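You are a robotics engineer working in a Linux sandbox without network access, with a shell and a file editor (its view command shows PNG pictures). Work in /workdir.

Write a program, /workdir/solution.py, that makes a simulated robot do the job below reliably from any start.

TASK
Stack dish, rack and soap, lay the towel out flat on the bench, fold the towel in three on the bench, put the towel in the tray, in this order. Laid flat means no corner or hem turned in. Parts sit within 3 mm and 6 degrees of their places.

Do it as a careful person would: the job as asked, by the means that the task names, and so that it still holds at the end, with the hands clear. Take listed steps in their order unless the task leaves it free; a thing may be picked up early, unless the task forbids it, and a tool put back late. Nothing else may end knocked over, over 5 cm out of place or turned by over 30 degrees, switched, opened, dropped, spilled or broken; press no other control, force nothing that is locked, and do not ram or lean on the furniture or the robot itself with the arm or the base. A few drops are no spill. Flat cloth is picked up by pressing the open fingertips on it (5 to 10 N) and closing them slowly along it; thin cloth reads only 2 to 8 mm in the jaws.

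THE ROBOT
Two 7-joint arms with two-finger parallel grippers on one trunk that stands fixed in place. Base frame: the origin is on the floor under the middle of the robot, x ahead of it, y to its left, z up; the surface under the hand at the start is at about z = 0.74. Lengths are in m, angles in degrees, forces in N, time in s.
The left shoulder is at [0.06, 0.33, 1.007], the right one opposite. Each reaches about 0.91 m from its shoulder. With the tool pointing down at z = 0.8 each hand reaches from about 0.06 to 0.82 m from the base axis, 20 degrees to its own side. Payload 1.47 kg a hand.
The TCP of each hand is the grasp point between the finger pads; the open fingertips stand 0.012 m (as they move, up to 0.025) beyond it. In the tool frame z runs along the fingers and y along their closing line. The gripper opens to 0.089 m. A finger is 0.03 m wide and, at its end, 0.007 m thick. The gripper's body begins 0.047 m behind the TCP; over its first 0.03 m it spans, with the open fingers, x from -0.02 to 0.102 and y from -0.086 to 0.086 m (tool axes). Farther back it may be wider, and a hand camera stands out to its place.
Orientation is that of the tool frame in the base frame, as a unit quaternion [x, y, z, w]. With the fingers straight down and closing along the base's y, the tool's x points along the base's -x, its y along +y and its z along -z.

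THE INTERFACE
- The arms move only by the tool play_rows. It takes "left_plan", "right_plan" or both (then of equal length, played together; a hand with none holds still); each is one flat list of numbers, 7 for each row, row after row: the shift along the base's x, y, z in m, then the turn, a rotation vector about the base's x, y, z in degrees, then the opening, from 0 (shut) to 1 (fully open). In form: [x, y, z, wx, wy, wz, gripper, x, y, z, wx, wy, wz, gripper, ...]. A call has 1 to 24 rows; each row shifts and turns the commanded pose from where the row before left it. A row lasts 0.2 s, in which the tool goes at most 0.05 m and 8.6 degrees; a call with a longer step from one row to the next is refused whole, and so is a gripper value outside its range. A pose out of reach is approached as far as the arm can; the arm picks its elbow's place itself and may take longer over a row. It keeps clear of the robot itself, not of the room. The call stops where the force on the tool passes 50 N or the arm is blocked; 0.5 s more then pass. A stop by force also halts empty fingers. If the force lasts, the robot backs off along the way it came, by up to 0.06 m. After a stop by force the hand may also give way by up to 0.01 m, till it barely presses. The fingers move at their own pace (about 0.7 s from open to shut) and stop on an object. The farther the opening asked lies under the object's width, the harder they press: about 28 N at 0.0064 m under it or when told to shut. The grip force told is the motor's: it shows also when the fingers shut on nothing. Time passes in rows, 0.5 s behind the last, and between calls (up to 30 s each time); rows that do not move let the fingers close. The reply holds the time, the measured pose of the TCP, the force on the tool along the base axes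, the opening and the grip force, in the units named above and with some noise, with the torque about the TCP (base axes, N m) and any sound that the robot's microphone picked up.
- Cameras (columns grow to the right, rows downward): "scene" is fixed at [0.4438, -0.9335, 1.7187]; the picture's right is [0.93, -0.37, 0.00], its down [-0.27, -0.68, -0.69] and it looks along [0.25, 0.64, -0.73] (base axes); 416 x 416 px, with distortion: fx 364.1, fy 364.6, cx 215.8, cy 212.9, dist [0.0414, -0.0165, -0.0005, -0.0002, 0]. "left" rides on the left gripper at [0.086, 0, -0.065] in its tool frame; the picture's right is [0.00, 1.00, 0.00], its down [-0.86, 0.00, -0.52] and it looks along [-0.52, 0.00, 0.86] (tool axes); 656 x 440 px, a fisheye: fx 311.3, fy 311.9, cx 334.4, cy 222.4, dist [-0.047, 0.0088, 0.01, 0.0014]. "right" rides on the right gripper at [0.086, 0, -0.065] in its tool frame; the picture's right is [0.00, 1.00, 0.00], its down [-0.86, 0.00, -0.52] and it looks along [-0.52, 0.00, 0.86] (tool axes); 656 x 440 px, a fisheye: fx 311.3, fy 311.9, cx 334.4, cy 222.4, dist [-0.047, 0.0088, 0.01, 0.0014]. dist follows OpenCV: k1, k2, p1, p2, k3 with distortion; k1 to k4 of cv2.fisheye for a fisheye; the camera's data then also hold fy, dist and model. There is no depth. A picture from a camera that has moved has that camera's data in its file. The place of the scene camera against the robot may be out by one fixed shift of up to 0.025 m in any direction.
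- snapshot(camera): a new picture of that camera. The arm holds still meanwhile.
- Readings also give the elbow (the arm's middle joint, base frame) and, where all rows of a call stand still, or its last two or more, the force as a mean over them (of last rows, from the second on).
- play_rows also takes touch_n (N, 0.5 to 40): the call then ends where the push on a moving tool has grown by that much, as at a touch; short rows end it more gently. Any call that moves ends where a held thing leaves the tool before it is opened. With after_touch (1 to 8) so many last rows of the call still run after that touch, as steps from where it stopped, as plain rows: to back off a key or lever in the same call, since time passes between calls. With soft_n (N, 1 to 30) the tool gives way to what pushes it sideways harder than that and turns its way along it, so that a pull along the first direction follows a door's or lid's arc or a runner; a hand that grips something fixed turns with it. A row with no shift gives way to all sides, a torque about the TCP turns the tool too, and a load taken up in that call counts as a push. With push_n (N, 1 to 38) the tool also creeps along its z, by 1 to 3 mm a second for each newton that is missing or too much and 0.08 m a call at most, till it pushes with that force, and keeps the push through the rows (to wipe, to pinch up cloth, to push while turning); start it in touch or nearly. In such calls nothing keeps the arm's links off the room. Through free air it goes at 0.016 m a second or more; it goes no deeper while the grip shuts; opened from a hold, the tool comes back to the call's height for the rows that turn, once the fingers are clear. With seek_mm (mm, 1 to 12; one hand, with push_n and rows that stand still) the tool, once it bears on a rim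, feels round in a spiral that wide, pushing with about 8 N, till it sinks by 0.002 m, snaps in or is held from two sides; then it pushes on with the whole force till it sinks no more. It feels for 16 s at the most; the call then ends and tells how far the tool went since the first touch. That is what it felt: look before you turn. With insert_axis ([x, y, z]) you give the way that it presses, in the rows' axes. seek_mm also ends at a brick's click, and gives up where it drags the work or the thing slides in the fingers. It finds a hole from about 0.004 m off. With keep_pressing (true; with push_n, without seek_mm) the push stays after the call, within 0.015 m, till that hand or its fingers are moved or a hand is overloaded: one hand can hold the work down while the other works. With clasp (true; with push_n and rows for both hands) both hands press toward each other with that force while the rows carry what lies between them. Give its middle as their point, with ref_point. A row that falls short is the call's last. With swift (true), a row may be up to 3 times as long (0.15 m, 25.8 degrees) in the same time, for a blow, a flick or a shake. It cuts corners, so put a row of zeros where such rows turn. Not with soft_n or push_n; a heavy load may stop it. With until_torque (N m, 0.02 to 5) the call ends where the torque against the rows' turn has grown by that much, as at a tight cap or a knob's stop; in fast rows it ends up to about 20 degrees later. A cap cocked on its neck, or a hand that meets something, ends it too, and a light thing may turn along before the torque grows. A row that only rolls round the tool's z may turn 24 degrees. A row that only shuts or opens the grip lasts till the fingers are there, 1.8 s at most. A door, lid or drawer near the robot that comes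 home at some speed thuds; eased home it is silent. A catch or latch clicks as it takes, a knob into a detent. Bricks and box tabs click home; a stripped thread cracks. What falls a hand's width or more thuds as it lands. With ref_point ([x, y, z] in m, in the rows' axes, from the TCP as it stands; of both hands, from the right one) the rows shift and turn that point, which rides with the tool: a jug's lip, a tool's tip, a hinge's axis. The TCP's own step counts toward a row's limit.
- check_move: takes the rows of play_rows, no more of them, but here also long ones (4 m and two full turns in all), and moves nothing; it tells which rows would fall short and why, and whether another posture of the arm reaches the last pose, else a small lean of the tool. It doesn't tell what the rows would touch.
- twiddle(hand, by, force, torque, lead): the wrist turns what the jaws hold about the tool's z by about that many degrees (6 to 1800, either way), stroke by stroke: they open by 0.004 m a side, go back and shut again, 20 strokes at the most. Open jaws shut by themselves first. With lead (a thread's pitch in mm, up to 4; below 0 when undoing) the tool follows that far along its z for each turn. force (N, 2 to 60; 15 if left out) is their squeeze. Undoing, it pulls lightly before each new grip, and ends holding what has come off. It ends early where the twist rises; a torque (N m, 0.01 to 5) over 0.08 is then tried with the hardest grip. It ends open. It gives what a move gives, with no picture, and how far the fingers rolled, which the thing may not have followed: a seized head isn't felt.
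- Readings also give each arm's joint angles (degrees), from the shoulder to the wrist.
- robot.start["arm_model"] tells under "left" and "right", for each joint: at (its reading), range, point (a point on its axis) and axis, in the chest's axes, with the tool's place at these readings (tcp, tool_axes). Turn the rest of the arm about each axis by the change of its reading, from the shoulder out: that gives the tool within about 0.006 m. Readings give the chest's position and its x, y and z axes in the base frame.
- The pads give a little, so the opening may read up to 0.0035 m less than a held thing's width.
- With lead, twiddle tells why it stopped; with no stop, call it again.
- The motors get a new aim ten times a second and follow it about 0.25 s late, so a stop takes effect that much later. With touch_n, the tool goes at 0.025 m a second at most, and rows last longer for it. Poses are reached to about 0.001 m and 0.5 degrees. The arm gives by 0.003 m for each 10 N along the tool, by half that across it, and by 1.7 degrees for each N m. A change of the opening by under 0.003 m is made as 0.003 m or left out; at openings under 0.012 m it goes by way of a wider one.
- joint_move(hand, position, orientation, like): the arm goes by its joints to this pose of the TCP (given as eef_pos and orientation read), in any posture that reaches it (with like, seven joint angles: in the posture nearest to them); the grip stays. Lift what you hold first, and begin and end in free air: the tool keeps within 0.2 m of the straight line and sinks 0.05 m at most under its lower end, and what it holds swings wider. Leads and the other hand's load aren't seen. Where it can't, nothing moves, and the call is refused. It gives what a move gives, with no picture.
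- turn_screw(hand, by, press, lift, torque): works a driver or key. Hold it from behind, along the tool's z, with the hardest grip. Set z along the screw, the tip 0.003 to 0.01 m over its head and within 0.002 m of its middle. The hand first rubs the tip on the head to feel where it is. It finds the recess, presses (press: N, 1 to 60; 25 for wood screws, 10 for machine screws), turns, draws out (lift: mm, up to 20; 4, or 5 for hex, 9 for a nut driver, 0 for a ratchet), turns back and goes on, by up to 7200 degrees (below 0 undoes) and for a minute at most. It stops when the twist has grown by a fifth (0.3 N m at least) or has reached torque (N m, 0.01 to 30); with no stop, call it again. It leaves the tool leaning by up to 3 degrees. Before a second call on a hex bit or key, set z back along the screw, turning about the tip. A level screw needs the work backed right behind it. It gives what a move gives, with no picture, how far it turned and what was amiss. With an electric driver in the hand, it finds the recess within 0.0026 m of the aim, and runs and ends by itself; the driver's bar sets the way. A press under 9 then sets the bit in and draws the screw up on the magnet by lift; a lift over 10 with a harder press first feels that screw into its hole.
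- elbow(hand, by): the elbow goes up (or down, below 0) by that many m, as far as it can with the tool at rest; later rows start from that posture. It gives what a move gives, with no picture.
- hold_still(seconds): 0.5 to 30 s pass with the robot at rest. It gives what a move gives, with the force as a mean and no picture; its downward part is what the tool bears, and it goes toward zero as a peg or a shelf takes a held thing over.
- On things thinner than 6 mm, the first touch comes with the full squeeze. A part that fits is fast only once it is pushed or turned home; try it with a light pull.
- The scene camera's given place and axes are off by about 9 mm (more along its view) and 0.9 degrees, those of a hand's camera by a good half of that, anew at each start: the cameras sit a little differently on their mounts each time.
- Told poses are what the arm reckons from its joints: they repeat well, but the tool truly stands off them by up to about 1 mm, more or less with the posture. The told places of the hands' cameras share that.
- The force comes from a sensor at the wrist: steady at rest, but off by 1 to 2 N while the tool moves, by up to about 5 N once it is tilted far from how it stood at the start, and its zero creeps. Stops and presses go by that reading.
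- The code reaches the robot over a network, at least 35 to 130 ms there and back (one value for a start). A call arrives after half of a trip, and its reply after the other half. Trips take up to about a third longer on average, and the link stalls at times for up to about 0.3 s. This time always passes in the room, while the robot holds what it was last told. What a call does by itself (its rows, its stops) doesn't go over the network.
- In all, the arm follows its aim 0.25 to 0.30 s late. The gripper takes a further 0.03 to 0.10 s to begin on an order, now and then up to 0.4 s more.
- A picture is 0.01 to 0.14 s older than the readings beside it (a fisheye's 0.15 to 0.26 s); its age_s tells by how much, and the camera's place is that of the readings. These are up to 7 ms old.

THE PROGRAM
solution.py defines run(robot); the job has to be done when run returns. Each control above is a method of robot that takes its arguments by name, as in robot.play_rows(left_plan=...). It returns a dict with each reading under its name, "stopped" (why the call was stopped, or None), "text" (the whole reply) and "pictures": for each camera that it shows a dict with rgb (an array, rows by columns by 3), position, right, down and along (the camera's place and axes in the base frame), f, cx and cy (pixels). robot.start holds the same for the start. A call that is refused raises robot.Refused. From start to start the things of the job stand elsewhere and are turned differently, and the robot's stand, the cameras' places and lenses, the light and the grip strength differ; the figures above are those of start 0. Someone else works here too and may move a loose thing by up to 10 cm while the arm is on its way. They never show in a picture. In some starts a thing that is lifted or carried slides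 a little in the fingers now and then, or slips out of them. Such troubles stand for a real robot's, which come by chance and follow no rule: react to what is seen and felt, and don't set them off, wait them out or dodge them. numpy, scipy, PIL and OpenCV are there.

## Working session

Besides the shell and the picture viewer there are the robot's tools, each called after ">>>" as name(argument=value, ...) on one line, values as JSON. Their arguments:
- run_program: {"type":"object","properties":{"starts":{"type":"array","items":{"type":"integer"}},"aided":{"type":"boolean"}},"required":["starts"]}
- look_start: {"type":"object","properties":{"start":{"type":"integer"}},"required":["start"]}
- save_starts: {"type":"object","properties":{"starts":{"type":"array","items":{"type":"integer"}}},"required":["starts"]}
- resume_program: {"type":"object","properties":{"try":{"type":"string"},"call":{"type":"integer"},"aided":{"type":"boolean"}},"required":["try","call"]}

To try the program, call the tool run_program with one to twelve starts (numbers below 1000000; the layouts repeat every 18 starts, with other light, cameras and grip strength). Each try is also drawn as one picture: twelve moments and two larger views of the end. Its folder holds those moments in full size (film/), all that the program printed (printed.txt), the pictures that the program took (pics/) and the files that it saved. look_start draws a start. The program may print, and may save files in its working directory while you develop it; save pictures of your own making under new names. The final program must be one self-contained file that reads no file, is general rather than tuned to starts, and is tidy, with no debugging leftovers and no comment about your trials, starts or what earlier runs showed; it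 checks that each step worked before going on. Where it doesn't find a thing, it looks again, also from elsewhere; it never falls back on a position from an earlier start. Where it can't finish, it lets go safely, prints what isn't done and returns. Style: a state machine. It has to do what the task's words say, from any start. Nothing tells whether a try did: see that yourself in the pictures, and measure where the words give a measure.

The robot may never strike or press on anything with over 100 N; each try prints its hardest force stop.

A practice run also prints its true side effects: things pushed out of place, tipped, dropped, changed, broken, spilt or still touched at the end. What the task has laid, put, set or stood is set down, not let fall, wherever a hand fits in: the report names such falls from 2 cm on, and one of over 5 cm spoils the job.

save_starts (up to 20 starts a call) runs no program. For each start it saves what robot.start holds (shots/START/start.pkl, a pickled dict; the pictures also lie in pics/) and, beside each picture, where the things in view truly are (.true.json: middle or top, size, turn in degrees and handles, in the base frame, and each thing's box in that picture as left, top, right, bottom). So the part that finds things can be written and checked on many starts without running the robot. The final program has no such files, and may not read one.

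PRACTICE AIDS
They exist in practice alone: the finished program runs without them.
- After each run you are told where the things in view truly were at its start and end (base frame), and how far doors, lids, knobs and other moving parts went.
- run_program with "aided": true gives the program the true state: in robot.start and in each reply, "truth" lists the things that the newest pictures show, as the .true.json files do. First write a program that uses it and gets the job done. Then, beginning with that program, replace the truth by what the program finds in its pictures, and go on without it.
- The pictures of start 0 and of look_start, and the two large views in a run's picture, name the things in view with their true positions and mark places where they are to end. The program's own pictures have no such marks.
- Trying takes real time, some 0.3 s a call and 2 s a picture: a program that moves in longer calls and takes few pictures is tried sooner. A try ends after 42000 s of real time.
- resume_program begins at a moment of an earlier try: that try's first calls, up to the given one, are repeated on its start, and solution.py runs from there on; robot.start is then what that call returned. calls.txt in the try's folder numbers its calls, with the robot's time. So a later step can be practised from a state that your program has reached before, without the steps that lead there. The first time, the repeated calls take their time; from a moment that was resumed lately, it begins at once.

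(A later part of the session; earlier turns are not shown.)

```bash
cd /workdir && ls && ls dev src runs && wc -l src/* dev/e9.py dev/x_common.py && cat dev/mk.sh && cat dev/e9.py && cat dev/x_common.py
```

```text
dev
pics
runs
shots
solution.py
src
start0
dev:
a_motion_v1.py
base.py
c1.py
e1.py
e2.py
e3.py
e4.py
e5.py
e6.py
e7.py
e8.py
e9.py
h.py
k1.py
k2.py
k3.py
k4.py
k5.py
k6.py
k7.py
k8.py
lay.py
mk.sh
mont.py
mounts14.pkl
v1.py
v2.py
v3.py
x_common.py

runs:
002_start0
003_start0
004_start0
005_start0
006_start0
007_start0
008_start0
009_start0
010_start0
011_start0
012_start0
013_start0
013_start1
013_start10
014_start0
014_start11
014_start12
014_start15
014_start17
014_start2
014_start3
014_start4
014_start5
014_start6
014_start7
014_start9

src:
a_motion.py
b_vision.py
c_parts.py
d_eyes.py
e_stack.py
  422 src/a_motion.py
  132 src/b_vision.py
  215 src/c_parts.py
   45 src/d_eyes.py
  300 src/e_stack.py
   16 dev/e9.py
   52 dev/x_common.py
 1182 total
#!/bin/bash
# usage: mk.sh experiment.py  -> solution.py
cd /workdir; cat src/[a-y]_*.py dev/x_common.py $1 > solution.py; python3 -c "import ast;ast.parse(open('solution.py').read())"
trace(Stacker,'survey','search','recheck','dish_site','take','sight','set_down','stack','inspect')
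def run(robot):
    robot=Spy(robot); g=Rig(robot); eyes=Eyes(g); MOUNT.append(eyes.mount)
    V=[View(g,h,robot.start['pictures'][h],eyes.mount[h]) for h in HANDS]
    g.bench=find_bench(V); board=find_board(V,g.bench)
    eyes.park('right')
    S=Stacker(g,eyes,'left',board)
    try:
        S.survey(); say(show(S.parts),eyes.mount)
        site=S.dish_site()
        if site: S.move_dish(site)
        S.inspect([])
        S.stack('rack'); print(S.inspect(['rack']))
        S.stack('soap'); print(S.inspect(['rack','soap']))
    except Trouble as e:
        print('trouble',e); eyes.look('left')

import time, pickle, traceback
T0=time.time(); LOG=[]; DBG=open('debug.txt','w'); TAG=['']
np.set_printoptions(precision=4,suppress=True,linewidth=200)
def say(*a): print(*a,file=DBG,flush=True)
def brief(t):
    if t['name']=='towel': return 'towel open %.2f top %.3f c %s'%(t['lies_open'],t['top_z'],t['own_corners'])
    return '%s %s y%s t%s'%(t['name'].split()[-1],t['centre'],t['yaw'],t['tilt'])
class Spy:
    def __init__(s,robot): s.r=robot; s.n=0; s.last=robot.start; s.truth=robot.start.get('truth')
    def __getattr__(s,k):
        f=getattr(s.r,k)
        if k in('start','Refused') or not callable(f): return f
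        def call(**kw):
            s.n+=1
            try: l=f(**kw)
            except s.r.Refused as e: say('#',s.n,k,'REFUSED',e); raise
            if k=='snapshot':
                h=kw['camera']; s.truth=l.get('truth')
                if h!='scene':
                    LOG.append(dict(hand=h,tag=TAG[0],call=s.n,mount=MOUNT[0][h].copy() if MOUNT else None,now={a:b for a,b in s.last.items() if a not in('pictures','truth','arm_model')},picture={a:b for a,b in l['pictures'][h].items() if a!='rgb'},truth=l.get('truth')))
                    pickle.dump(LOG,open('log.pkl','wb'))
                say('#',s.n,'LOOK',h,'[%d]'%(len(LOG)-1),*[brief(t) for t in l.get('truth',[]) if t['name'].split()[-1] in WATCH])
                return l
            s.last=l
            hands=[kw['hand']] if 'hand' in kw else [h for h in HANDS if h+'_plan' in kw] or HANDS
            for h in hands:
                say('#',s.n,'%s%s t%.1f'%(k[:5],len(kw.get(h+'_plan',[]))//7 or '',l['clock']),h[0],l[h+'_eef_pos'],'F',l[h+'_contact_force'],'op',l[h+'_opening'],l[h+'_finger_force'],'q',' '.join('%d'%v for v in l[h+'_joint angles']),*['%s=%s'%(a,b) for a,b in kw.items() if a.endswith('_n')],l['stopped'] or '',*[x for x in l['text'].split('\n') if 'reach' in x or 'sound' in x or 'heard' in x])
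            return l
        return call
MOUNT=[]; WATCH=['dish','rack','soap']
def show(v):
    if isinstance(v,Part): return '%s%s y%.1f t%.1f s%.2f'%(v.kind,v.p,v.yaw,v.tilt,v.support)
    if isinstance(v,Patch): return 'patch%s a%.1f %s'%(v.middle,v.angle,v.size)
    if isinstance(v,Pose): return 'pose%s y%.0f l%s'%(v.p,v.yaw,v.lean.round())
    if isinstance(v,(tuple,list)): return '('+', '.join(show(x) for x in v[:6])+')'
    if isinstance(v,dict): return '{'+', '.join('%s:%s'%(k,show(x)) for k,x in v.items())+'}'
    if isinstance(v,View): return 'view'
    if isinstance(v,float): return '%.4f'%v
    if hasattr(v,'__dict__') and type(v).__name__ in('Tip','Sheet'): return type(v).__name__+show({k:x for k,x in v.__dict__.items() if np.size(x)<9 and not isinstance(x,(Grid,View))})
    return str(v)[:150]
def trace(cls,*names):
    for n in names:
        def wrapf(f,n):
            def g(*a,**k):
                say('>',n,*[show(x) for x in a[1:]]); TAG[0]=n
                try: r=f(*a,**k)
                except Trouble as e: say('<',n,'TROUBLE',e); raise
                if r is not None: say('<',n,show(r))
                return r
            return g
        setattr(cls,n,wrapf(getattr(cls,n),n))
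```

```bash
cd /workdir && cat src/a_motion.py
```

```text
import itertools

import cv2
import numpy as np
from scipy import ndimage, optimize
from scipy.spatial.transform import Rotation

HANDS = ("left", "right")
OTHER = {"left": "right", "right": "left"}
SIDE = {"left": 1.0, "right": -1.0}
FULL_OPENING = 0.0888
CAMERA_IN_TOOL = np.array([0.086, 0.0, -0.065])
BENCH_Z = 0.74
SAFE_GAP = 0.025


class Trouble(Exception):
    """A step did not work out."""


# ---------------------------------------------------------------- geometry

def unit(v):
    v = np.asarray(v, float)
    return v / np.maximum(np.linalg.norm(v, axis=-1, keepdims=True), 1e-12)


def length(v):
    return np.linalg.norm(v, axis=-1)


def heading(deg):
    return np.array([np.cos(np.radians(deg)), np.sin(np.radians(deg))])


def bearing(v):
    return float(np.degrees(np.arctan2(v[1], v[0])))


def wrap(deg, period=360.0):
    return (deg + period / 2) % period - period / 2


def across(v):
    return np.array([-v[1], v[0]])


def at(xy, z):
    xy = np.asarray(xy, float)[..., :2]
    return np.concatenate([xy, np.broadcast_to(np.asarray(z, float)[..., None], xy.shape[:-1] + (1,))], axis=-1)


def turn_z(deg):
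    return Rotation.from_euler("z", deg, degrees=True).as_matrix()


def tip_reach(opening):
    """How far the fingertips stand beyond the TCP."""
    return np.sqrt(0.055 ** 2 - (opening / 2 - 0.009) ** 2) - 0.030


class Patch:
    """A rectangle seen from above: its middle, the bearing of its first axis, and its two sizes."""

    def __init__(self, middle, angle, size):
        self.middle = np.array(middle[:2], float)
        self.angle = float(angle)
        self.size = np.array(size, float)
        self.axes = np.array([heading(angle), heading(angle + 90)])

    def local(self, p):
        return (np.asarray(p)[..., :2] - self.middle) @ self.axes.T

    def place(self, uv):
        return self.middle + np.asarray(uv, float) @ self.axes

    def corners(self):
        return self.place(np.array([[-1, -1], [1, -1], [1, 1], [-1, 1]]) * self.size / 2)

    def outline(self, count=8):
        c = self.corners()
        return np.concatenate([np.linspace(a, b, count, endpoint=False) for a, b in zip(c, np.roll(c, -1, 0))])

    def gap(self, p):
        """The distance of points from the rectangle; below 0 inside it."""
        d = np.abs(self.local(p)) - self.size / 2
        return length(np.maximum(d, 0.0)) + np.minimum(d.max(-1), 0.0)

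    def gap_to(self, other):
        return min(self.gap(other.outline()).min(), other.gap(self.outline()).min(), self.gap(other.middle))


class Pose:
    """A TCP pose: place, yaw of the tool's x (not wrapped), and the fingers' lean from straight down.

    The lean is a level vector that points where the fingers do and is as long as the angle in degrees.
    """

    def __init__(self, p, yaw=0.0, lean=(0.0, 0.0)):
        self.p = np.array(p, float)
        self.yaw = float(yaw)
        self.lean = np.array(lean, float)
        tilt = Rotation.from_rotvec([self.lean[1], -self.lean[0], 0.0], degrees=True).as_matrix()
        self.axes = tilt @ turn_z(self.yaw) @ np.diag([1.0, -1.0, -1.0])

    @staticmethod
    def from_axes(p, axes, near_yaw):
        z = axes[:, 2]
        lean = unit(z[:2]) * np.degrees(np.arctan2(np.hypot(z[0], z[1]), -z[2]))
        upright = Rotation.from_rotvec([-lean[1], lean[0], 0.0], degrees=True).as_matrix() @ axes
        return Pose(p, near_yaw + wrap(bearing(upright[:, 0]) - near_yaw), lean)

    def moved_to(self, p):
        return Pose(p, self.yaw, self.lean)

    def raised(self, dz):
        return self.moved_to(self.p + [0.0, 0.0, dz])

    def backed(self, distance):
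        return self.moved_to(self.p - distance * self.axes[:, 2])

    def toward(self, other, s):
        return Pose(self.p + s * (other.p - self.p), self.yaw + s * (other.yaw - self.yaw),
                    self.lean + s * (other.lean - self.lean))


def in_step(paths, step=0.04, turn=8.0, gentle=False):
    """Cuts each hand's path into the same number of short pieces; `gentle` starts and ends slowly."""
    longest = max(len(path) for path in paths.values())
    paths = {h: path + path[-1:] * (max(longest, 2) - len(path)) for h, path in paths.items()}
    legs = np.max([[max(length(b.p - a.p) / step, (abs(b.yaw - a.yaw) + length(b.lean - a.lean)) / turn, 1e-6)
                    for a, b in zip(path, path[1:])] for path in paths.values()], axis=0)
    marks = np.r_[0.0, np.cumsum(legs)]
    pace = np.ones(int(np.ceil(marks[-1])))
    if gentle:
        pace = np.r_[0.25, 0.5, 0.75, pace[3:], 0.75, 0.5, 0.25]
    times = np.r_[0.0, np.cumsum(pace)] * marks[-1] / pace.sum()
    leg = np.minimum(np.searchsorted(marks, times, side="right") - 1, len(legs) - 1)
    return {h: [path[k].toward(path[k + 1], (t - marks[k]) / legs[k]) for k, t in zip(leg, times)]
            for h, path in paths.items()}


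# ---------------------------------------------------------------- arms

class Arm:
    """The kinematics and the bulk of one arm. Joint angles may come in stacks."""

    EASY = np.array([0.0, 0.0, 0.0, 90.0, 0.0, 90.0, 0.0])
    SPAN = 0.632
    RADII = np.array([0.06, 0.06, 0.055, 0.05, 0.035, 0.045, 0.055, 0.055, 0.05, 0.04, 0.04, 0.03, 0.02])
    HEADROOM = np.array([0.1] * 7 + [0.05, 0.0] + [-0.1] * 4)

    def __init__(self, model, chest, chest_axes, side):
        axes = np.array(chest_axes, float).T
        self.side = side
        self.zero = np.array(model["at"], float)
        self.limits = np.array(model["range"], float)
        self.points = np.array(model["point"]) @ axes.T + chest
        self.spins = unit(np.array(model["axis"]) @ axes.T)
        self.skews = np.cross(np.eye(3), self.spins[:, None])
        self.tcp = axes @ np.array(model["tcp"]) + chest
        self.tool = axes @ np.array(model["tool_axes"]).T
        self.shoulder = self.points[0]

    def forward(self, q):
        """The TCP, the tool's axes, and a point and the direction of each joint's axis."""
        angle = np.radians(q - self.zero)[..., None, None]
        turns = np.eye(3) + np.sin(angle) * self.skews + (1 - np.cos(angle)) * (self.skews @ self.skews)
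        rot, shift, points, spins = np.broadcast_to(np.eye(3), q.shape[:-1] + (3, 3)), 0.0, [], []
        for k in range(7):
            points.append(rot @ self.points[k] + shift)
            spins.append(rot @ self.spins[k])
            rot = rot @ turns[..., k, :, :]
            shift = points[-1] - rot @ self.points[k]
        return rot @ self.tcp + shift, rot @ self.tool, np.stack(points, -2), np.stack(spins, -2)

    def balls(self, q):
        """The middles of the balls (RADII) that cover the arm from the upper arm to the fingertips."""
        tcp, tool, points, spins = self.forward(q)
        elbow, wrist, flange = (points[..., k, :] for k in (3, 5, 6))
        out, bow = self.side * spins[..., 3, :], self.side * spins[..., 5, :]
        x, y, z = (tool[..., k] for k in range(3))
        forearm = -self.side * spins[..., 4, :]
        return np.stack([(self.shoulder + points[..., 2, :]) / 2, points[..., 2, :], elbow + 0.07 * out,
                         wrist - 0.24 * forearm, wrist - 0.11 * forearm + 0.085 * bow, wrist + 0.075 * bow,
                         wrist, flange - 0.09 * z, flange + 0.02 * z, tcp - 0.07 * z + 0.045 * y,
                         tcp - 0.07 * z - 0.045 * y, tcp - 0.075 * z + 0.08 * x, tcp], -2)

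    def linearise(self, q, pose):
        """The least joint step that leads to the pose, and the step's Jacobian and its inverse."""
        tcp, tool, points, spins = self.forward(q)
        twist = Rotation.from_matrix(pose.axes @ np.swapaxes(tool, -1, -2)).as_rotvec()
        error = np.concatenate([pose.p - tcp, 0.3 * twist], -1)
        columns = np.concatenate([np.cross(spins, tcp[..., None, :] - points), 0.3 * spins], -1)
        jacobian = np.swapaxes(columns, -1, -2)
        inverse = columns @ np.linalg.inv(jacobian @ columns + 2e-5 * np.eye(6))
        return np.degrees(inverse @ error[..., None])[..., 0], jacobian, inverse

    def track(self, q, poses):
        """The joint angles that the arm passes when it follows the poses with the least joint motion."""
        passed = []
        for pose in poses:
            for _ in range(2):
                q = q + np.clip(self.linearise(q, pose)[0], -20.0, 20.0)
            passed.append(q)
        return np.array(passed)

    def easy_posture(self, pose):
        """Joint angles that reach the pose with the elbow up."""
        turn = -self.side * self.azimuth(pose.p)
        q = np.array([turn, 10.0, 0.0, 110.0, 0.0, 60.0, self.side * pose.yaw + turn])
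        for count in range(30):
            step, jacobian, inverse = self.linearise(q, pose)
            if count < 25:
                step += 0.7 * (np.eye(7) - inverse @ jacobian) @ ((self.EASY - q) * [0, 0, 1, 0, 0.3, 0, 0])
            q += step * min(1.0, 20.0 / max(np.abs(step).max(), 1e-9))
        return q

    def swivels(self, q, pose, count=14):
        """Postures that hold the pose as the elbow swings either way; q is the middle one."""
        way = np.linalg.svd(self.linearise(q, pose)[1])[2][-1] * [[1.0], [-1.0]]
        found = [np.array([q, q])]
        for _ in range(count):
            found.append(self.track(found[-1] + 14.0 * way, [pose])[0])
            way = unit(found[-1] - found[-2])
        found = np.array(found)
        return np.concatenate([found[:0:-1, 1], found[:, 0]])

    def azimuth(self, p):
        return bearing(np.asarray(p)[:2] - self.shoulder[:2])

    def slack(self, pose):
        """How much farther the arm could stretch at this pose."""
        z = pose.axes[:, 2]
        to_flange = pose.p - 0.247 * z - self.shoulder
        along = to_flange @ z
        return self.SPAN - np.hypot(along, length(to_flange - along * z) - 0.076)

    def reaching(self, p, yaw, way=None, most=50.0):
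        """The pose at p that leans no more than the reach asks; outward, or in the plane of `way`."""
        out = heading(self.azimuth(p))
        if way is not None:
            out = np.asarray(way) * np.sign(np.dot(way, out))
        for angle in np.arange(0.0, most + 0.1, 2.5):
            pose = Pose(p, yaw, out * angle)
            if self.slack(pose) >= 0:
                break
        return pose


class Rig:
    """Moves the two arms along poses, clear of the room, and keeps the newest readings."""

    SHELF_FROM, SHELF_Z = 0.03, 1.37

    def __init__(self, robot):
        self.robot = robot
        self.now = start = robot.start
        self.bench = None
        self.arm = {h: Arm(start["arm_model"][h], np.array(start["chest position"]), start["chest axes"], SIDE[h])
                    for h in HANDS}
        self.grip = {h: 0.0 if start[h + "_finger_force"] > 3 else min(1.0, self.opening(h) / FULL_OPENING)
                     for h in HANDS}

    def opening(self, hand):
        return self.now[hand + "_opening"]

    def force(self, hand):
        return np.array(self.now.get(hand + "_mean force") or self.now[hand + "_contact_force"], float)

    def joints(self, hand):
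        return np.array(self.now[hand + "_joint angles"], float)

    def pose(self, hand):
        p = np.array(self.now[hand + "_eef_pos"], float)
        axes = Rotation.from_quat(self.now[hand + "_orientation"]).as_matrix()
        q = self.joints(hand)
        return Pose.from_axes(p, axes, self.arm[hand].azimuth(p) + SIDE[hand] * q[6])

    def easy_yaw(self, hand, p, yaw, period=180.0, bias=0.0):
        """Of the yaws that do the same job, the one that turns the wrist least."""
        rest = self.arm[hand].azimuth(p) + bias
        return rest + wrap(yaw - rest, period)

    def margin(self, hand, q, other=None):
        """The least gap that postures leave to the room, the own base, the joints' limits and the other arm."""
        arm = self.arm[hand]
        balls = arm.balls(q)
        local = self.bench.local(balls)
        walls = (self.bench.size / 2 - np.stack([local[..., 0], np.abs(local[..., 1])], -1)).min(-1)
        shelf = length(np.maximum(np.stack([self.SHELF_FROM - local[..., 0], self.SHELF_Z - balls[..., 2]], -1), 0))
        floor = balls[..., 2] - BENCH_Z - arm.HEADROOM
        gap = (np.minimum(np.minimum(walls, shelf), floor) - arm.RADII).min(-1)
        column = at(arm.shoulder, 0.0) + np.minimum(balls[..., 4:, :], arm.shoulder + 0.05) * [0, 0, 1]
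        gap = np.minimum(gap, (length(balls[..., 4:, :] - column) - arm.RADII[4:]).min(-1) - 0.055)
        gap = np.minimum(gap, 0.004 * np.minimum(q - arm.limits[:, 0], arm.limits[:, 1] - q).min(-1))
        if other is not None:
            theirs = self.arm[OTHER[hand]].balls(other)
            apart = length(balls[..., :, None, :] - theirs[..., None, :, :]) - arm.RADII[:, None] - arm.RADII
            gap = np.minimum(gap, apart.min((-1, -2)) + 0.015)
        return gap

    def best_posture(self, hand, path, other=None):
        """The posture to begin a path in, with the gap that the arm then keeps all the way."""
        arm = self.arm[hand]
        poses = in_step({hand: path}, 0.05, 12.0)[hand]
        if min(arm.slack(pose) for pose in poses) < -0.008:
            return None, -1.0
        choices = arm.swivels(arm.easy_posture(path[0]), path[0])
        gaps = self.margin(hand, arm.track(choices, poses), other).min(0)
        best = np.argmax(np.minimum(gaps, 0.06) - 0.001 * np.abs(np.arange(len(choices)) - len(choices) // 2))
        return choices[best], gaps[best]

    def pick(self, hand, plans, other=None):
        """Of (path, anything) pairs in their order of preference, the first that leaves the arm room."""
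        best = (SAFE_GAP, None)
        for plan in plans:
            gap = self.best_posture(hand, plan[0], other)[1]
            if gap >= 0.04:
                return plan
            if gap > best[0]:
                best = (gap, plan)
        if best[1] is None:
            raise Trouble(f"the {hand} arm finds no way")
        return best[1]

    def play(self, rows, **options):
        """Plays rows given per hand, in as many calls as they need; tells why they were stopped."""
        count = len(next(iter(rows.values())))
        for part in np.array_split(np.arange(count), -(-count // 24)):
            plans = {h + "_plan": [float(v) for v in np.asarray(r)[part].ravel()] for h, r in rows.items()}
            self.now = self.robot.play_rows(**plans, **options)
            for hand, r in rows.items():
                self.grip[hand] = float(r[part[-1]][6])
            if self.now["stopped"]:
                return self.now["stopped"]
        return None

    def follow(self, paths, step=0.04, turn=8.0, grips=None, gentle=False, settle=0, **options):
        """Moves the hands in step through their poses. Without `touch_n`, a stop on the way is trouble."""
        def pieces():
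            return in_step({h: [self.pose(h)] + (p if isinstance(p, list) else [p]) for h, p in paths.items()},
                           step, turn, gentle)

        for hand, poses in pieces().items():
            self.make_room(hand, poses)
        rows = {}
        for hand, poses in pieces().items():
            grip = (grips or {}).get(hand, self.grip[hand])
            poses = poses + poses[-1:] * settle
            rows[hand] = [np.r_[b.p - a.p, Rotation.from_matrix(b.axes @ a.axes.T).as_rotvec(degrees=True), grip]
                          for a, b in zip(poses, poses[1:])]
        stopped = self.play(rows, **options)
        if stopped and "touch_n" not in options:
            raise Trouble("a move was stopped: " + str(stopped))
        if not stopped and any(length(self.pose(h).p - poses[-1].p) > 0.02 for h, poses in pieces().items()):
            raise Trouble("a move fell short")
        return stopped

    def home_in(self, hand, pose, tolerance=0.0004):
        """Repeats a short move till the readings agree with the pose."""
        for _ in range(4):
            now = self.pose(hand)
            if length(now.p - pose.p) < tolerance and np.abs(now.axes - pose.axes).max() < tolerance / 0.08:
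                return
            self.follow({hand: pose}, step=0.02, settle=1)

    def make_room(self, hand, poses):
        """Swings the elbow, with the tool at rest, if it would come too near the room on this path."""
        arm, q = self.arm[hand], self.joints(hand)
        enough = min(SAFE_GAP, self.margin(hand, q) - 0.003)
        if self.margin(hand, arm.track(q, poses)).min() >= enough:
            return
        choices = arm.swivels(q, poses[0])
        middle = len(choices) // 2
        here = self.margin(hand, choices)
        gaps = self.margin(hand, arm.track(choices, poses)).min(0)
        for k in range(len(choices)):
            if here[min(k, middle):max(k, middle) + 1].min() < enough:
                gaps[k] = -1.0
        best = np.argmax(np.minimum(gaps, 0.05) - 0.001 * np.abs(np.arange(len(choices)) - middle))
        if gaps[best] < enough:
            raise Trouble(f"the {hand} arm has no room for a move")
        stride = 1 if poses[0].p[2] < BENCH_Z + 0.1 else 3
        for k in np.linspace(middle, best, 1 - (-abs(best - middle) // stride))[1:]:
            self.move_joints(hand, poses[0], choices[int(round(k))])

    def move_joints(self, hand, pose, q):
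        self.now = self.robot.joint_move(
            hand=hand, position=[float(v) for v in pose.p], like=[float(v) for v in q],
            orientation=[float(v) for v in Rotation.from_matrix(pose.axes).as_quat()])
        if self.now["stopped"]:
            raise Trouble("a move was stopped: " + str(self.now["stopped"]))

    def go(self, hand, pose, then=(), grip=None, settle=0):
        """Takes a hand through free air to a pose, into a posture that suits the poses to come."""
        arm, q, start, other = self.arm[hand], self.joints(hand), self.pose(hand), self.joints(OTHER[hand])
        goal, gap = self.best_posture(hand, [pose, *then])
        if gap < SAFE_GAP:
            raise Trouble(f"the {hand} arm has no room at a pose")
        straight = arm.track(q, in_step({hand: [start, pose]})[hand])
        onward = arm.track(straight[-1], in_step({hand: [pose, *then]})[hand])
        straight_gap = min(self.margin(hand, straight, other).min(), self.margin(hand, onward).min())
        if straight_gap < min(gap, 0.05) - 0.005 or np.abs(straight[-1] - goal).max() > 40:
            swing = np.linspace(q, goal, 25)
            low = arm.forward(swing)[0][:, 2].min() < min(start.p[2], pose.p[2], BENCH_Z + 0.15) - 0.015
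            if not low and self.margin(hand, swing, other).min() >= min(SAFE_GAP, self.margin(hand, q, other) - 0.003):
                try:
                    self.move_joints(hand, pose, goal)
                    if grip is None and not settle:
                        return
                    pose = Pose.from_axes(pose.p, pose.axes, self.pose(hand).yaw)
                except self.robot.Refused:
                    pass
        self.follow({hand: pose}, grips=None if grip is None else {hand: grip}, settle=settle)

    def set_grip(self, grips, rows=1, **options):
        return self.play({h: [np.r_[np.zeros(6), self.grip[h] + (g - self.grip[h]) * (k + 1) / rows]
                              for k in range(rows)] for h, g in grips.items()}, **options)

    def wait(self, seconds):
        self.now = self.robot.hold_still(seconds=seconds)
```

```bash
cd /workdir && cat src/b_vision.py src/c_parts.py src/d_eyes.py
```

```text
# ---------------------------------------------------------------- pictures

UNSEEN, WOOD, PINK, GREEN, WHITE, GREY, DARK = range(7)
TINTS = {WOOD: (0.0, 0.0), PINK: (0.15, 0.38), GREEN: (-0.41, 0.02), GREY: (-0.21, 0.30)}


class View:
    """A hand camera's picture. Colours are taken relative to the bench's wood, which undoes any cast."""

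    def __init__(self, rig, hand, picture, mount):
        self.hand, self.picture, self.mount = hand, picture, mount
        self.rgb = np.asarray(picture["rgb"], np.float32)
        self.seen = self.unhidden(rig)
        logs = np.log(cv2.GaussianBlur(self.rgb, (0, 0), 1.0) + 4.0)
        colour = np.dstack([logs[..., 0] - logs[..., 1], logs[..., 2] - logs[..., 1], logs[..., 1]])
        warm = self.seen & (colour[..., 2] > 3.7) & (colour[..., 0] > 0.03) & (colour[..., 1] < -0.17)
        if warm.sum() < 2000:
            raise Trouble("the bench is not in the picture")
        self.colour = colour - np.median(colour[warm], axis=0)

    def camera(self, mount=None):
        """The camera's place and axes, with the correction (shift, turn) of its mount."""
        mount = self.mount if mount is None else mount
        axes = np.array([self.picture[k] for k in ("right", "down", "along")], float)
        return self.picture["position"] + mount[:3] @ axes, Rotation.from_rotvec(mount[3:]).as_matrix() @ axes

    def project(self, points, mount=None):
        place, axes = self.camera(mount)
        p, pic = (points - place) @ axes.T, self.picture
        off = np.maximum(np.hypot(p[..., 0], p[..., 1]), 1e-9)
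        angle = np.minimum(np.arctan2(off, p[..., 2]), 1.5)
        scale = angle * np.polyval(np.r_[pic["dist"][::-1], 1.0], angle ** 2) / off
        return np.stack([pic["cx"] + pic["f"] * scale * p[..., 0], pic["cy"] + pic["fy"] * scale * p[..., 1]], -1)

    def unhidden(self, rig):
        """The pixels inside the lens's circle that neither the own gripper nor the other arm covers."""
        seen = np.zeros(self.rgb.shape[:2], np.uint8)
        cv2.circle(seen, (int(self.picture["cx"]), int(self.picture["cy"])), int(1.0 * self.picture["f"]), 1, -1)
        tool, half = rig.pose(self.hand), rig.opening(self.hand) / 2
        tip = tip_reach(2 * half) + 0.001
        boxes = [((-0.017, 0.017), (half - 0.002, half + 0.011), (tip - 0.035, tip)),
                 ((-0.018, 0.018), (half - 0.002, half + 0.024), (tip - 0.065, tip - 0.035)),
                 ((-0.022, 0.022), (half * 0.6, half + 0.04), (-0.1, tip - 0.055)),
                 ((-0.04, 0.04), (0.0, 0.06), (-0.1, -0.052))]
        for box, side in itertools.product(boxes, (1, -1)):
            corners = np.array(list(itertools.product(*box))) * [1, side, 1]
            pairs = np.array([(a + b) / 2 for a, b in itertools.combinations_with_replacement(corners, 2)])
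            pixels = self.project(tool.p + pairs @ tool.axes.T)
            cv2.fillConvexPoly(seen, cv2.convexHull(pixels.astype(np.int32)), 0)
        other = OTHER[self.hand]
        shell = unit([p for p in itertools.product((-1, 0, 1), repeat=3) if any(p)])
        place, axes = self.camera()
        for ball, radius in zip(rig.arm[other].balls(rig.joints(other)), Arm.RADII + 0.012):
            if (ball - place) @ axes[2] > radius:
                cv2.fillConvexPoly(seen, cv2.convexHull(self.project(ball + radius * shell).astype(np.int32)), 0)
        return cv2.erode(seen, np.ones((7, 7), np.uint8), borderValue=0) > 0

    def sample(self, image, pixels):
        """The picture's values at pixels that are given in rows and columns."""
        return cv2.remap(image.astype(np.float32), pixels.astype(np.float32), None, cv2.INTER_LINEAR)

    def classes(self, points):
        """What is seen at these points of the room."""
        pixels = self.project(points)
        colour = self.sample(self.colour, pixels)
        nearest = np.argmin([length(colour[..., :2] - tint) for tint in TINTS.values()], axis=0)
        found = np.array(list(TINTS))[nearest]
        found[(found == GREY) & (colour[..., 2] > 0.14)] = WHITE
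        found[(found == GREY) & (colour[..., 2] < -0.5)] = DARK
        found[self.sample(self.seen, pixels) < 0.99] = UNSEEN
        return found


class Grid:
    """Points on a level plane, laid out like a picture's pixels."""

    def __init__(self, middle, half, z, pitch):
        self.pitch = pitch
        self.low = np.asarray(middle[:2], float) - half
        steps = np.arange(int(2 * half / pitch) + 1) * pitch
        self.points = at(self.low + np.stack(np.meshgrid(steps, steps), -1), z)

    def place(self, pixels):
        return self.low + np.asarray(pixels, float) * self.pitch

    def pixels(self, xy):
        return (np.asarray(xy)[..., :2] - self.low) / self.pitch

    def read(self, image, xy):
        pixels = self.pixels(xy)
        return ndimage.map_coordinates(image.astype(np.float32), [pixels[..., 1], pixels[..., 0]], order=1)

    def blobs(self, mask, least_area):
        """The connected parts of a mask, the largest first."""
        labels, count = ndimage.label(mask)
        areas = np.bincount(labels.ravel(), minlength=count + 1)[1:] * self.pitch ** 2
        return [labels == k + 1 for k in np.argsort(-areas) if areas[k] >= least_area]

    def box(self, mask):
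        """The least rectangle round a mask, its long axis first."""
        middle, size, angle = cv2.minAreaRect(np.argwhere(mask)[:, ::-1].astype(np.float32))
        if size[0] < size[1]:
            size, angle = size[::-1], angle + 90
        return Patch(self.place(middle), wrap(angle, 180), (np.array(size) + 1) * self.pitch)

    def match(self, evidence, size, angles, rim):
        """The rectangle of this size with the most evidence inside it and the least in a rim round it."""
        reach = int((length(size) / 2 + rim) / self.pitch) + 1
        offsets = np.stack(np.meshgrid(*[np.arange(-reach, reach + 1) * self.pitch] * 2), -1)
        best = (-np.inf, None)
        for angle in angles:
            gap = Patch((0, 0), angle, size).gap(offsets)
            kernel = np.clip(-2 * gap / self.pitch, -1, 1) * (gap < rim)
            score = cv2.filter2D(evidence.astype(np.float32), -1, kernel, borderType=cv2.BORDER_CONSTANT)
            _, top, _, where = cv2.minMaxLoc(score)
            if top > best[0]:
                best = (top, Patch(self.place(where), angle, size))
        return best[1], best[0] * self.pitch ** 2


def find_bench(views):
    """The bench's top, its first axis pointing away from the robot."""
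    grid = Grid((0.7, 0.0), 1.0, BENCH_Z, 0.008)
    evidence = 0.0
    for view in views:
        found = view.classes(grid.points)
        evidence = evidence + np.where(found == WOOD, 1.0, np.where(found == UNSEEN, 0.0, -0.5))
    rough, _ = grid.match(evidence, (0.8, 1.2), np.arange(-45.0, 46.0, 3.0), 0.06)
    bench, _ = grid.match(evidence, (0.8, 1.2), rough.angle + np.arange(-3.0, 3.1, 0.5), 0.06)
    return bench


# ---------------------------------------------------------------- dish, rack, soap, board

SIZES = {"dish": (0.120, 0.084, 0.020), "rack": (0.104, 0.068, 0.018), "soap": (0.076, 0.046, 0.024)}
BOARD_SIZE, BOARD_Z = (0.28, 0.15), BENCH_Z + 0.013
DISH_WALL, DISH_FLOOR = 0.0068, 0.0055
SLAT_WIDTH, SLAT_PITCH, SLAT_HEIGHT, RAIL_FROM = 0.010, 0.016, 0.006, 0.042
SLATS = np.array([-1.5, -0.5, 0.5, 1.5]) * SLAT_PITCH
SOAP_ROUNDING = 0.006
CHANNELS = {"dish": (0.0, 0.3, 0.7), "rack": (1.0, 0.0, -0.3), "soap": (-1.2, 1.8, -0.3)}


def edge_marks(kind):
    """Points on a part's upper edges, each with the level direction in which the picture gets darker."""
    x, y, z = np.array(SIZES[kind]) / 2
    marks = []

    def rectangle(x, y, z, outward, spare, count):
        for side in (1, -1):
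            marks.extend((s, side * y, z, 0, side * outward, 0) for s in np.linspace(spare - x, x - spare, count))
            marks.extend((side * x, s, z, side * outward, 0, 0) for s in np.linspace(spare - y, y - spare, count))

    if kind == "dish":
        rectangle(x, y, z, 1, 0.005, 12)
        rectangle(x - DISH_WALL, y - DISH_WALL, z, -1, 0.005, 10)
    elif kind == "soap":
        rectangle(x - SOAP_ROUNDING, y - SOAP_ROUNDING, z - SOAP_ROUNDING, 1, 0.002, 12)
    else:
        for slat, side in itertools.product(SLATS, (1, -1)):
            marks.extend((s, slat + side * SLAT_WIDTH / 2, z, 0, side, 0) for s in np.linspace(-0.038, 0.038, 7))
            marks.extend((side * x, slat + s, z, side, 0, 0) for s in (-0.002, 0.0, 0.002))
        for gap, side in itertools.product((-SLAT_PITCH, 0.0, SLAT_PITCH), (1, -1)):
            marks.extend((side * RAIL_FROM, gap + s, z - SLAT_HEIGHT, -side, 0, 0) for s in (-0.001, 0.001))
    return np.array(marks, float).reshape(-1, 2, 3).transpose(1, 0, 2)


class Part:
    """The pose of the dish, the rack or the soap: its middle, and its axes (long, short, up) as columns."""

    MARKS = {kind: edge_marks(kind) for kind in SIZES}

    def __init__(self, kind, p, axes):
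        self.kind, self.p, self.axes = kind, np.array(p, float), np.array(axes, float)
        self.size = np.array(SIZES[kind])
        self.yaw = bearing(self.axes[:, 0])
        self.tilt = np.degrees(np.arccos(min(1.0, self.axes[2, 2])))
        self.patch = Patch(self.p, self.yaw, self.size[:2])
        self.support = 0.0

    def place(self, local):
        return self.p + np.asarray(local) @ self.axes.T

    def nudged(self, change):
        return Part(self.kind, self.p + change[:3], Rotation.from_rotvec(change[3:]).as_matrix() @ self.axes)

    def edges(self, eye):
        """The edge points as seen from the eye, with their darker sides and the edges' directions."""
        local, outward = self.MARKS[self.kind]
        points, outward = self.place(local), outward @ self.axes.T
        along = np.cross(self.axes[:, 2], outward)
        if self.kind == "soap":
            side_shows = ((eye - points) * outward).sum(-1) > SOAP_ROUNDING
            points = points - side_shows[:, None] * 2 * local[:, 2:] * self.axes[:, 2]
            outward = unit(np.cross(points - eye, along))
            points = points + SOAP_ROUNDING * outward
        return points, outward, along

    def covers(self, eye, points):
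        """Whether this part lies in the way from the eye to the points."""
        start, ends = (eye - self.p) @ self.axes, (points - self.p) @ self.axes
        hidden = np.zeros(len(points), bool)
        for height in self.size[2] * np.array([0.5, 0.0]):
            share = (start[2] - height) / (start[2] - ends[:, 2])
            crossing = start[:2] + share[:, None] * (ends[:, :2] - start[:2])
            hidden |= (share < 0.995) & (np.abs(crossing) < self.size[:2] / 2 + 0.001).all(-1)
        return hidden


def match_edges(view, part, others, reach):
    """For the part's edge points in sight: where the picture has the edge, and the direction across it."""
    eye = view.camera()[0]
    points, outward, along = part.edges(eye)
    pixels = view.project(points)
    tangent = unit(view.project(points + 0.001 * along) - pixels)
    normal = tangent[:, ::-1] * [1, -1]
    normal *= np.sign(((view.project(points + 0.001 * outward) - pixels) * normal).sum(-1))[:, None]
    offsets = np.arange(-reach - 1.5, reach + 1.6, 0.5)
    lines = pixels[:, None] + offsets[:, None] * normal[:, None]
    channel = view.rgb @ np.float32(CHANNELS[part.kind])
    profile = np.mean([view.sample(channel, lines + s * tangent[:, None]) for s in (-1.0, 0.0, 1.0)], axis=0)
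    slope = -ndimage.gaussian_filter1d(profile, 1.5, axis=1, order=1, mode="nearest") * 2
    peaks = (slope[:, 1:-1] >= slope[:, :-2]) & (slope[:, 1:-1] > slope[:, 2:])
    best = 1 + np.argmax(peaks * slope[:, 1:-1] * np.exp(-0.5 * (offsets[1:-1] / reach) ** 2), axis=1)
    before, top, after = (slope[np.arange(len(best)), best + k] for k in (-1, 0, 1))
    shift = offsets[best] + 0.25 * (before - after) / np.minimum(before - 2 * top + after, -1e-6)
    in_sight = view.sample(view.seen, lines).min(1) > 0.99
    for other in others:
        if other.kind != part.kind and other.p[2] > part.p[2] + 0.002:
            in_sight &= ~other.covers(eye, points)
    found = in_sight & (top > 3.0) & (np.abs(shift) <= reach + 1)
    return in_sight, found, pixels + shift[:, None] * normal, normal


def fit_parts(views, parts, reaches=(7, 5, 3, 2), level=(), heights=None, calibrate=False):
    """Moves the parts, and if asked the camera on its mount, till their edges lie on those in the pictures.

    The kinds in `level` are known to lie level, and those in `heights` to have their middles that high.
    """
    mount = views[0].mount
    for reach in reaches:
        matches = [[match_edges(v, part, parts, reach) for v in views] for part in parts]

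        def misses(change):
            trial = mount + change[-6:] * calibrate
            rest = [0.5 * trial / np.repeat([0.004, 0.008], 3) if calibrate else change[-6:]]
            for k, part in enumerate(parts):
                own = change[6 * k:6 * k + 6]
                moved = part.nudged(own)
                rest.append(own / np.repeat([0.01, 0.15], 3))
                if part.kind in level:
                    rest.append(np.tile(moved.axes[:2, 2] / 0.05, 100))
                if part.kind in (heights or {}):
                    rest.append(np.full(100, (moved.p[2] - heights[part.kind]) / 0.01))
                for view, (_, found, pixels, normal) in zip(views, matches[k]):
                    seen_at = view.project(moved.edges(view.camera(trial)[0])[0], trial)
                    rest.append(((seen_at - pixels) * normal).sum(-1)[found])
            return np.concatenate(rest)

        change = optimize.least_squares(misses, np.zeros(6 * len(parts) + 6), loss="cauchy", f_scale=0.25 * reach,
                                        x_scale=0.001, max_nfev=8).x
        parts = [part.nudged(change[6 * k:6 * k + 6]) for k, part in enumerate(parts)]
        mount += change[-6:] * calibrate
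    for part in parts:
        hits = sight = 0
        for view in views:
            in_sight, found, pixels, _ = match_edges(view, part, parts, 2)
            hits += (found & (length(view.project(part.edges(view.camera()[0])[0]) - pixels) < 1.0)).sum()
            sight += in_sight.sum()
        part.support = hits / max(sight, 0.25 * len(views) * len(Part.MARKS[part.kind][0]))
    return parts


def calibrate(views, parts):
    """Finds how the camera sits on its mount from pictures of the parts that were taken all round."""
    parts = fit_parts(views, parts, (10, 7, 5, 3), calibrate=True)
    parts = [refit(views, part) for part in parts]
    heights = {}
    for part in parts:
        resting = min((z + part.size[2] / 2 for z in (BENCH_Z, BOARD_Z)), key=lambda z: abs(z - part.p[2]))
        if part.tilt < 5 and abs(resting - part.p[2]) < 0.0045:
            heights[part.kind] = resting
    return fit_parts(views, parts, (3, 2, 2), list(heights), heights, calibrate=True)


def refit(views, guess):
    """Fits one part; where its edges do not all match, also from guesses that are tilted."""
    best = fit_parts(views, [guess], (9, 6, 4, 3, 2))[0]
    for angle in (0, 180, 90, 270, 45, 135, 225, 315):
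        if best.support > 0.93:
            break
        tilted = guess.nudged(np.r_[0.0, 0.0, 0.0, 0.22 * heading(guess.yaw + angle), 0.0])
        best = max(best, fit_parts(views, [tilted], (7, 4, 3, 2))[0], key=lambda part: part.support)
    return best


def guess_part(view, kind, bench, around, half, z):
    """Rough poses of a part, from its colour or its stripes on the level z."""
    grid = Grid(around, half, z, 0.002)
    found = view.classes(grid.points)
    found[bench.gap(grid.points) > -0.005] = UNSEEN
    colour = view.sample(view.colour, view.project(grid.points))
    size = np.array(SIZES[kind])
    if kind == "rack":
        patches = [match_slats(grid, np.where(found == UNSEEN, 0.0, np.minimum(colour[..., 2] + colour[..., 0], 0.0)))]
    else:
        mask = found == GREEN if kind == "soap" else np.isin(found, (WHITE, GREY)) & (colour[..., 2] > -0.1)
        mask = ndimage.binary_opening(ndimage.binary_fill_holes(ndimage.binary_closing(mask, iterations=2)), iterations=2)
        patches = [grid.box(blob) for blob in grid.blobs(mask, 0.3 * size[0] * size[1])]
        patches = [p for p in patches if (np.abs(p.size / size[:2] - 1) < 0.45).all()]
    return [Part(kind, at(p.middle, z - size[2] * (0.0 if kind == "soap" else 0.5)), turn_z(p.angle)) for p in patches]


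def match_slats(grid, brightness):
    """The place where four bright slats have three dark gaps between them."""
    offsets = np.stack(np.meshgrid(*[np.arange(-32, 33) * grid.pitch] * 2), -1)
    best = (-np.inf, None)
    for angle in np.arange(-90.0, 90.0, 3.0):
        u, v = np.moveaxis(np.abs(Patch((0, 0), angle, (0, 0)).local(offsets)), -1, 0)
        inside = (v < SLATS[-1] + SLAT_WIDTH / 2) & (u < SIZES["rack"][0] / 2)
        gaps = inside & (np.abs(wrap(v, SLAT_PITCH)) < (SLAT_PITCH - SLAT_WIDTH) / 2) & (u < RAIL_FROM)
        slats = inside & (np.abs(wrap(v, SLAT_PITCH)) > (SLAT_PITCH - SLAT_WIDTH) / 2)
        score = cv2.filter2D(brightness.astype(np.float32), -1, slats / slats.sum() - gaps / gaps.sum())
        _, top, _, where = cv2.minMaxLoc(score)
        if top > best[0]:
            best = (top, Patch(grid.place(where), angle, SIZES["rack"][:2]))
    return best[1]


def find_part(view, kind, bench, around, half, z=BOARD_Z + 0.015):
    """The part's pose from one picture, or None."""
    parts = [refit([view], guess) for guess in guess_part(view, kind, bench, around, half, z)]
    return max((part for part in parts if part.support > 0.6), key=lambda part: part.support, default=None)


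def find_board(views, bench):
    grid = Grid(bench.place([-0.15, 0.0]), 0.65, BOARD_Z, 0.004)
    evidence = 0.0
    for view in views:
        found = view.classes(grid.points)
        evidence = evidence + ((found == DARK) + 0.2 * (found == GREY) - 0.3 * (found == WOOD))
    evidence = evidence * (bench.gap(grid.points) < -0.005) / len(views)
    rough, _ = grid.match(evidence, BOARD_SIZE, np.arange(-90.0, 90.0, 5.0), 0.02)
    board, score = grid.match(evidence, BOARD_SIZE, rough.angle + np.arange(-4.0, 4.1, 1.0), 0.02)
    return board if score > 0.008 else None


# ---------------------------------------------------------------- looking

class Eyes:
    """Takes pictures with the hand cameras, from poses that the arms have room for."""

    def __init__(self, rig):
        self.rig = rig
        self.mount = {h: np.zeros(6) for h in HANDS}

    def look(self, hand):
        picture = self.rig.robot.snapshot(camera=hand)["pictures"][hand]
        return View(self.rig, hand, picture, self.mount[hand])

    def rise(self, hand, z):
        """Takes a hand straight up to this height, if it is lower."""
        pose = self.rig.pose(hand)
        if pose.p[2] < z - 0.01:
            lifted = pose.raised(z - pose.p[2])
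            self.rig.follow({hand: lifted})

    def look_over(self, hand, target, height, turn, lean):
        """A picture from above the target; the wrist is turned by about `turn` from the arm's own bearing."""
        rig, arm, plans = self.rig, self.rig.arm[hand], []
        out = arm.azimuth(target)
        for more, less, ahead in itertools.product((0, 25, -25, 50, -50, 90, -90), (0, 12), (0.0, -0.06, 0.06, -0.14)):
            yaw = out + turn + more
            pose = Pose((0, 0, 0), yaw, heading(yaw) * (lean - less))
            place = at(np.asarray(target)[:2] + ahead * heading(out), BENCH_Z + height) - pose.axes @ CAMERA_IN_TOOL
            plans.append((abs(more) / 40 + less / 15 + abs(ahead) / 0.04, [pose.moved_to(place)]))
        pose = rig.pick(hand, [plan[1:] for plan in sorted(plans, key=lambda plan: plan[0])], rig.joints(OTHER[hand]))[0][0]
        self.rise(hand, min(pose.p[2], BENCH_Z + 0.13))
        rig.go(hand, pose, settle=2)
        return self.look(hand)

    def park(self, hand):
        """Puts a hand in front of its own shoulder, out of the other's way."""
        rig = self.rig
        plans = [([Pose(at(rig.arm[hand].shoulder[:2] + reach * heading(rig.bench.angle + SIDE[hand] * swing), BENCH_Z + 0.31),
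                        rig.bench.angle)],) for swing, reach in itertools.product((0, -10, -20), (0.34, 0.40))]
        pose = rig.pick(hand, plans)[0][0]
        if length(rig.pose(hand).p - pose.p) > 0.02:
            self.rise(hand, BENCH_Z + 0.15)
            rig.go(hand, pose)
```

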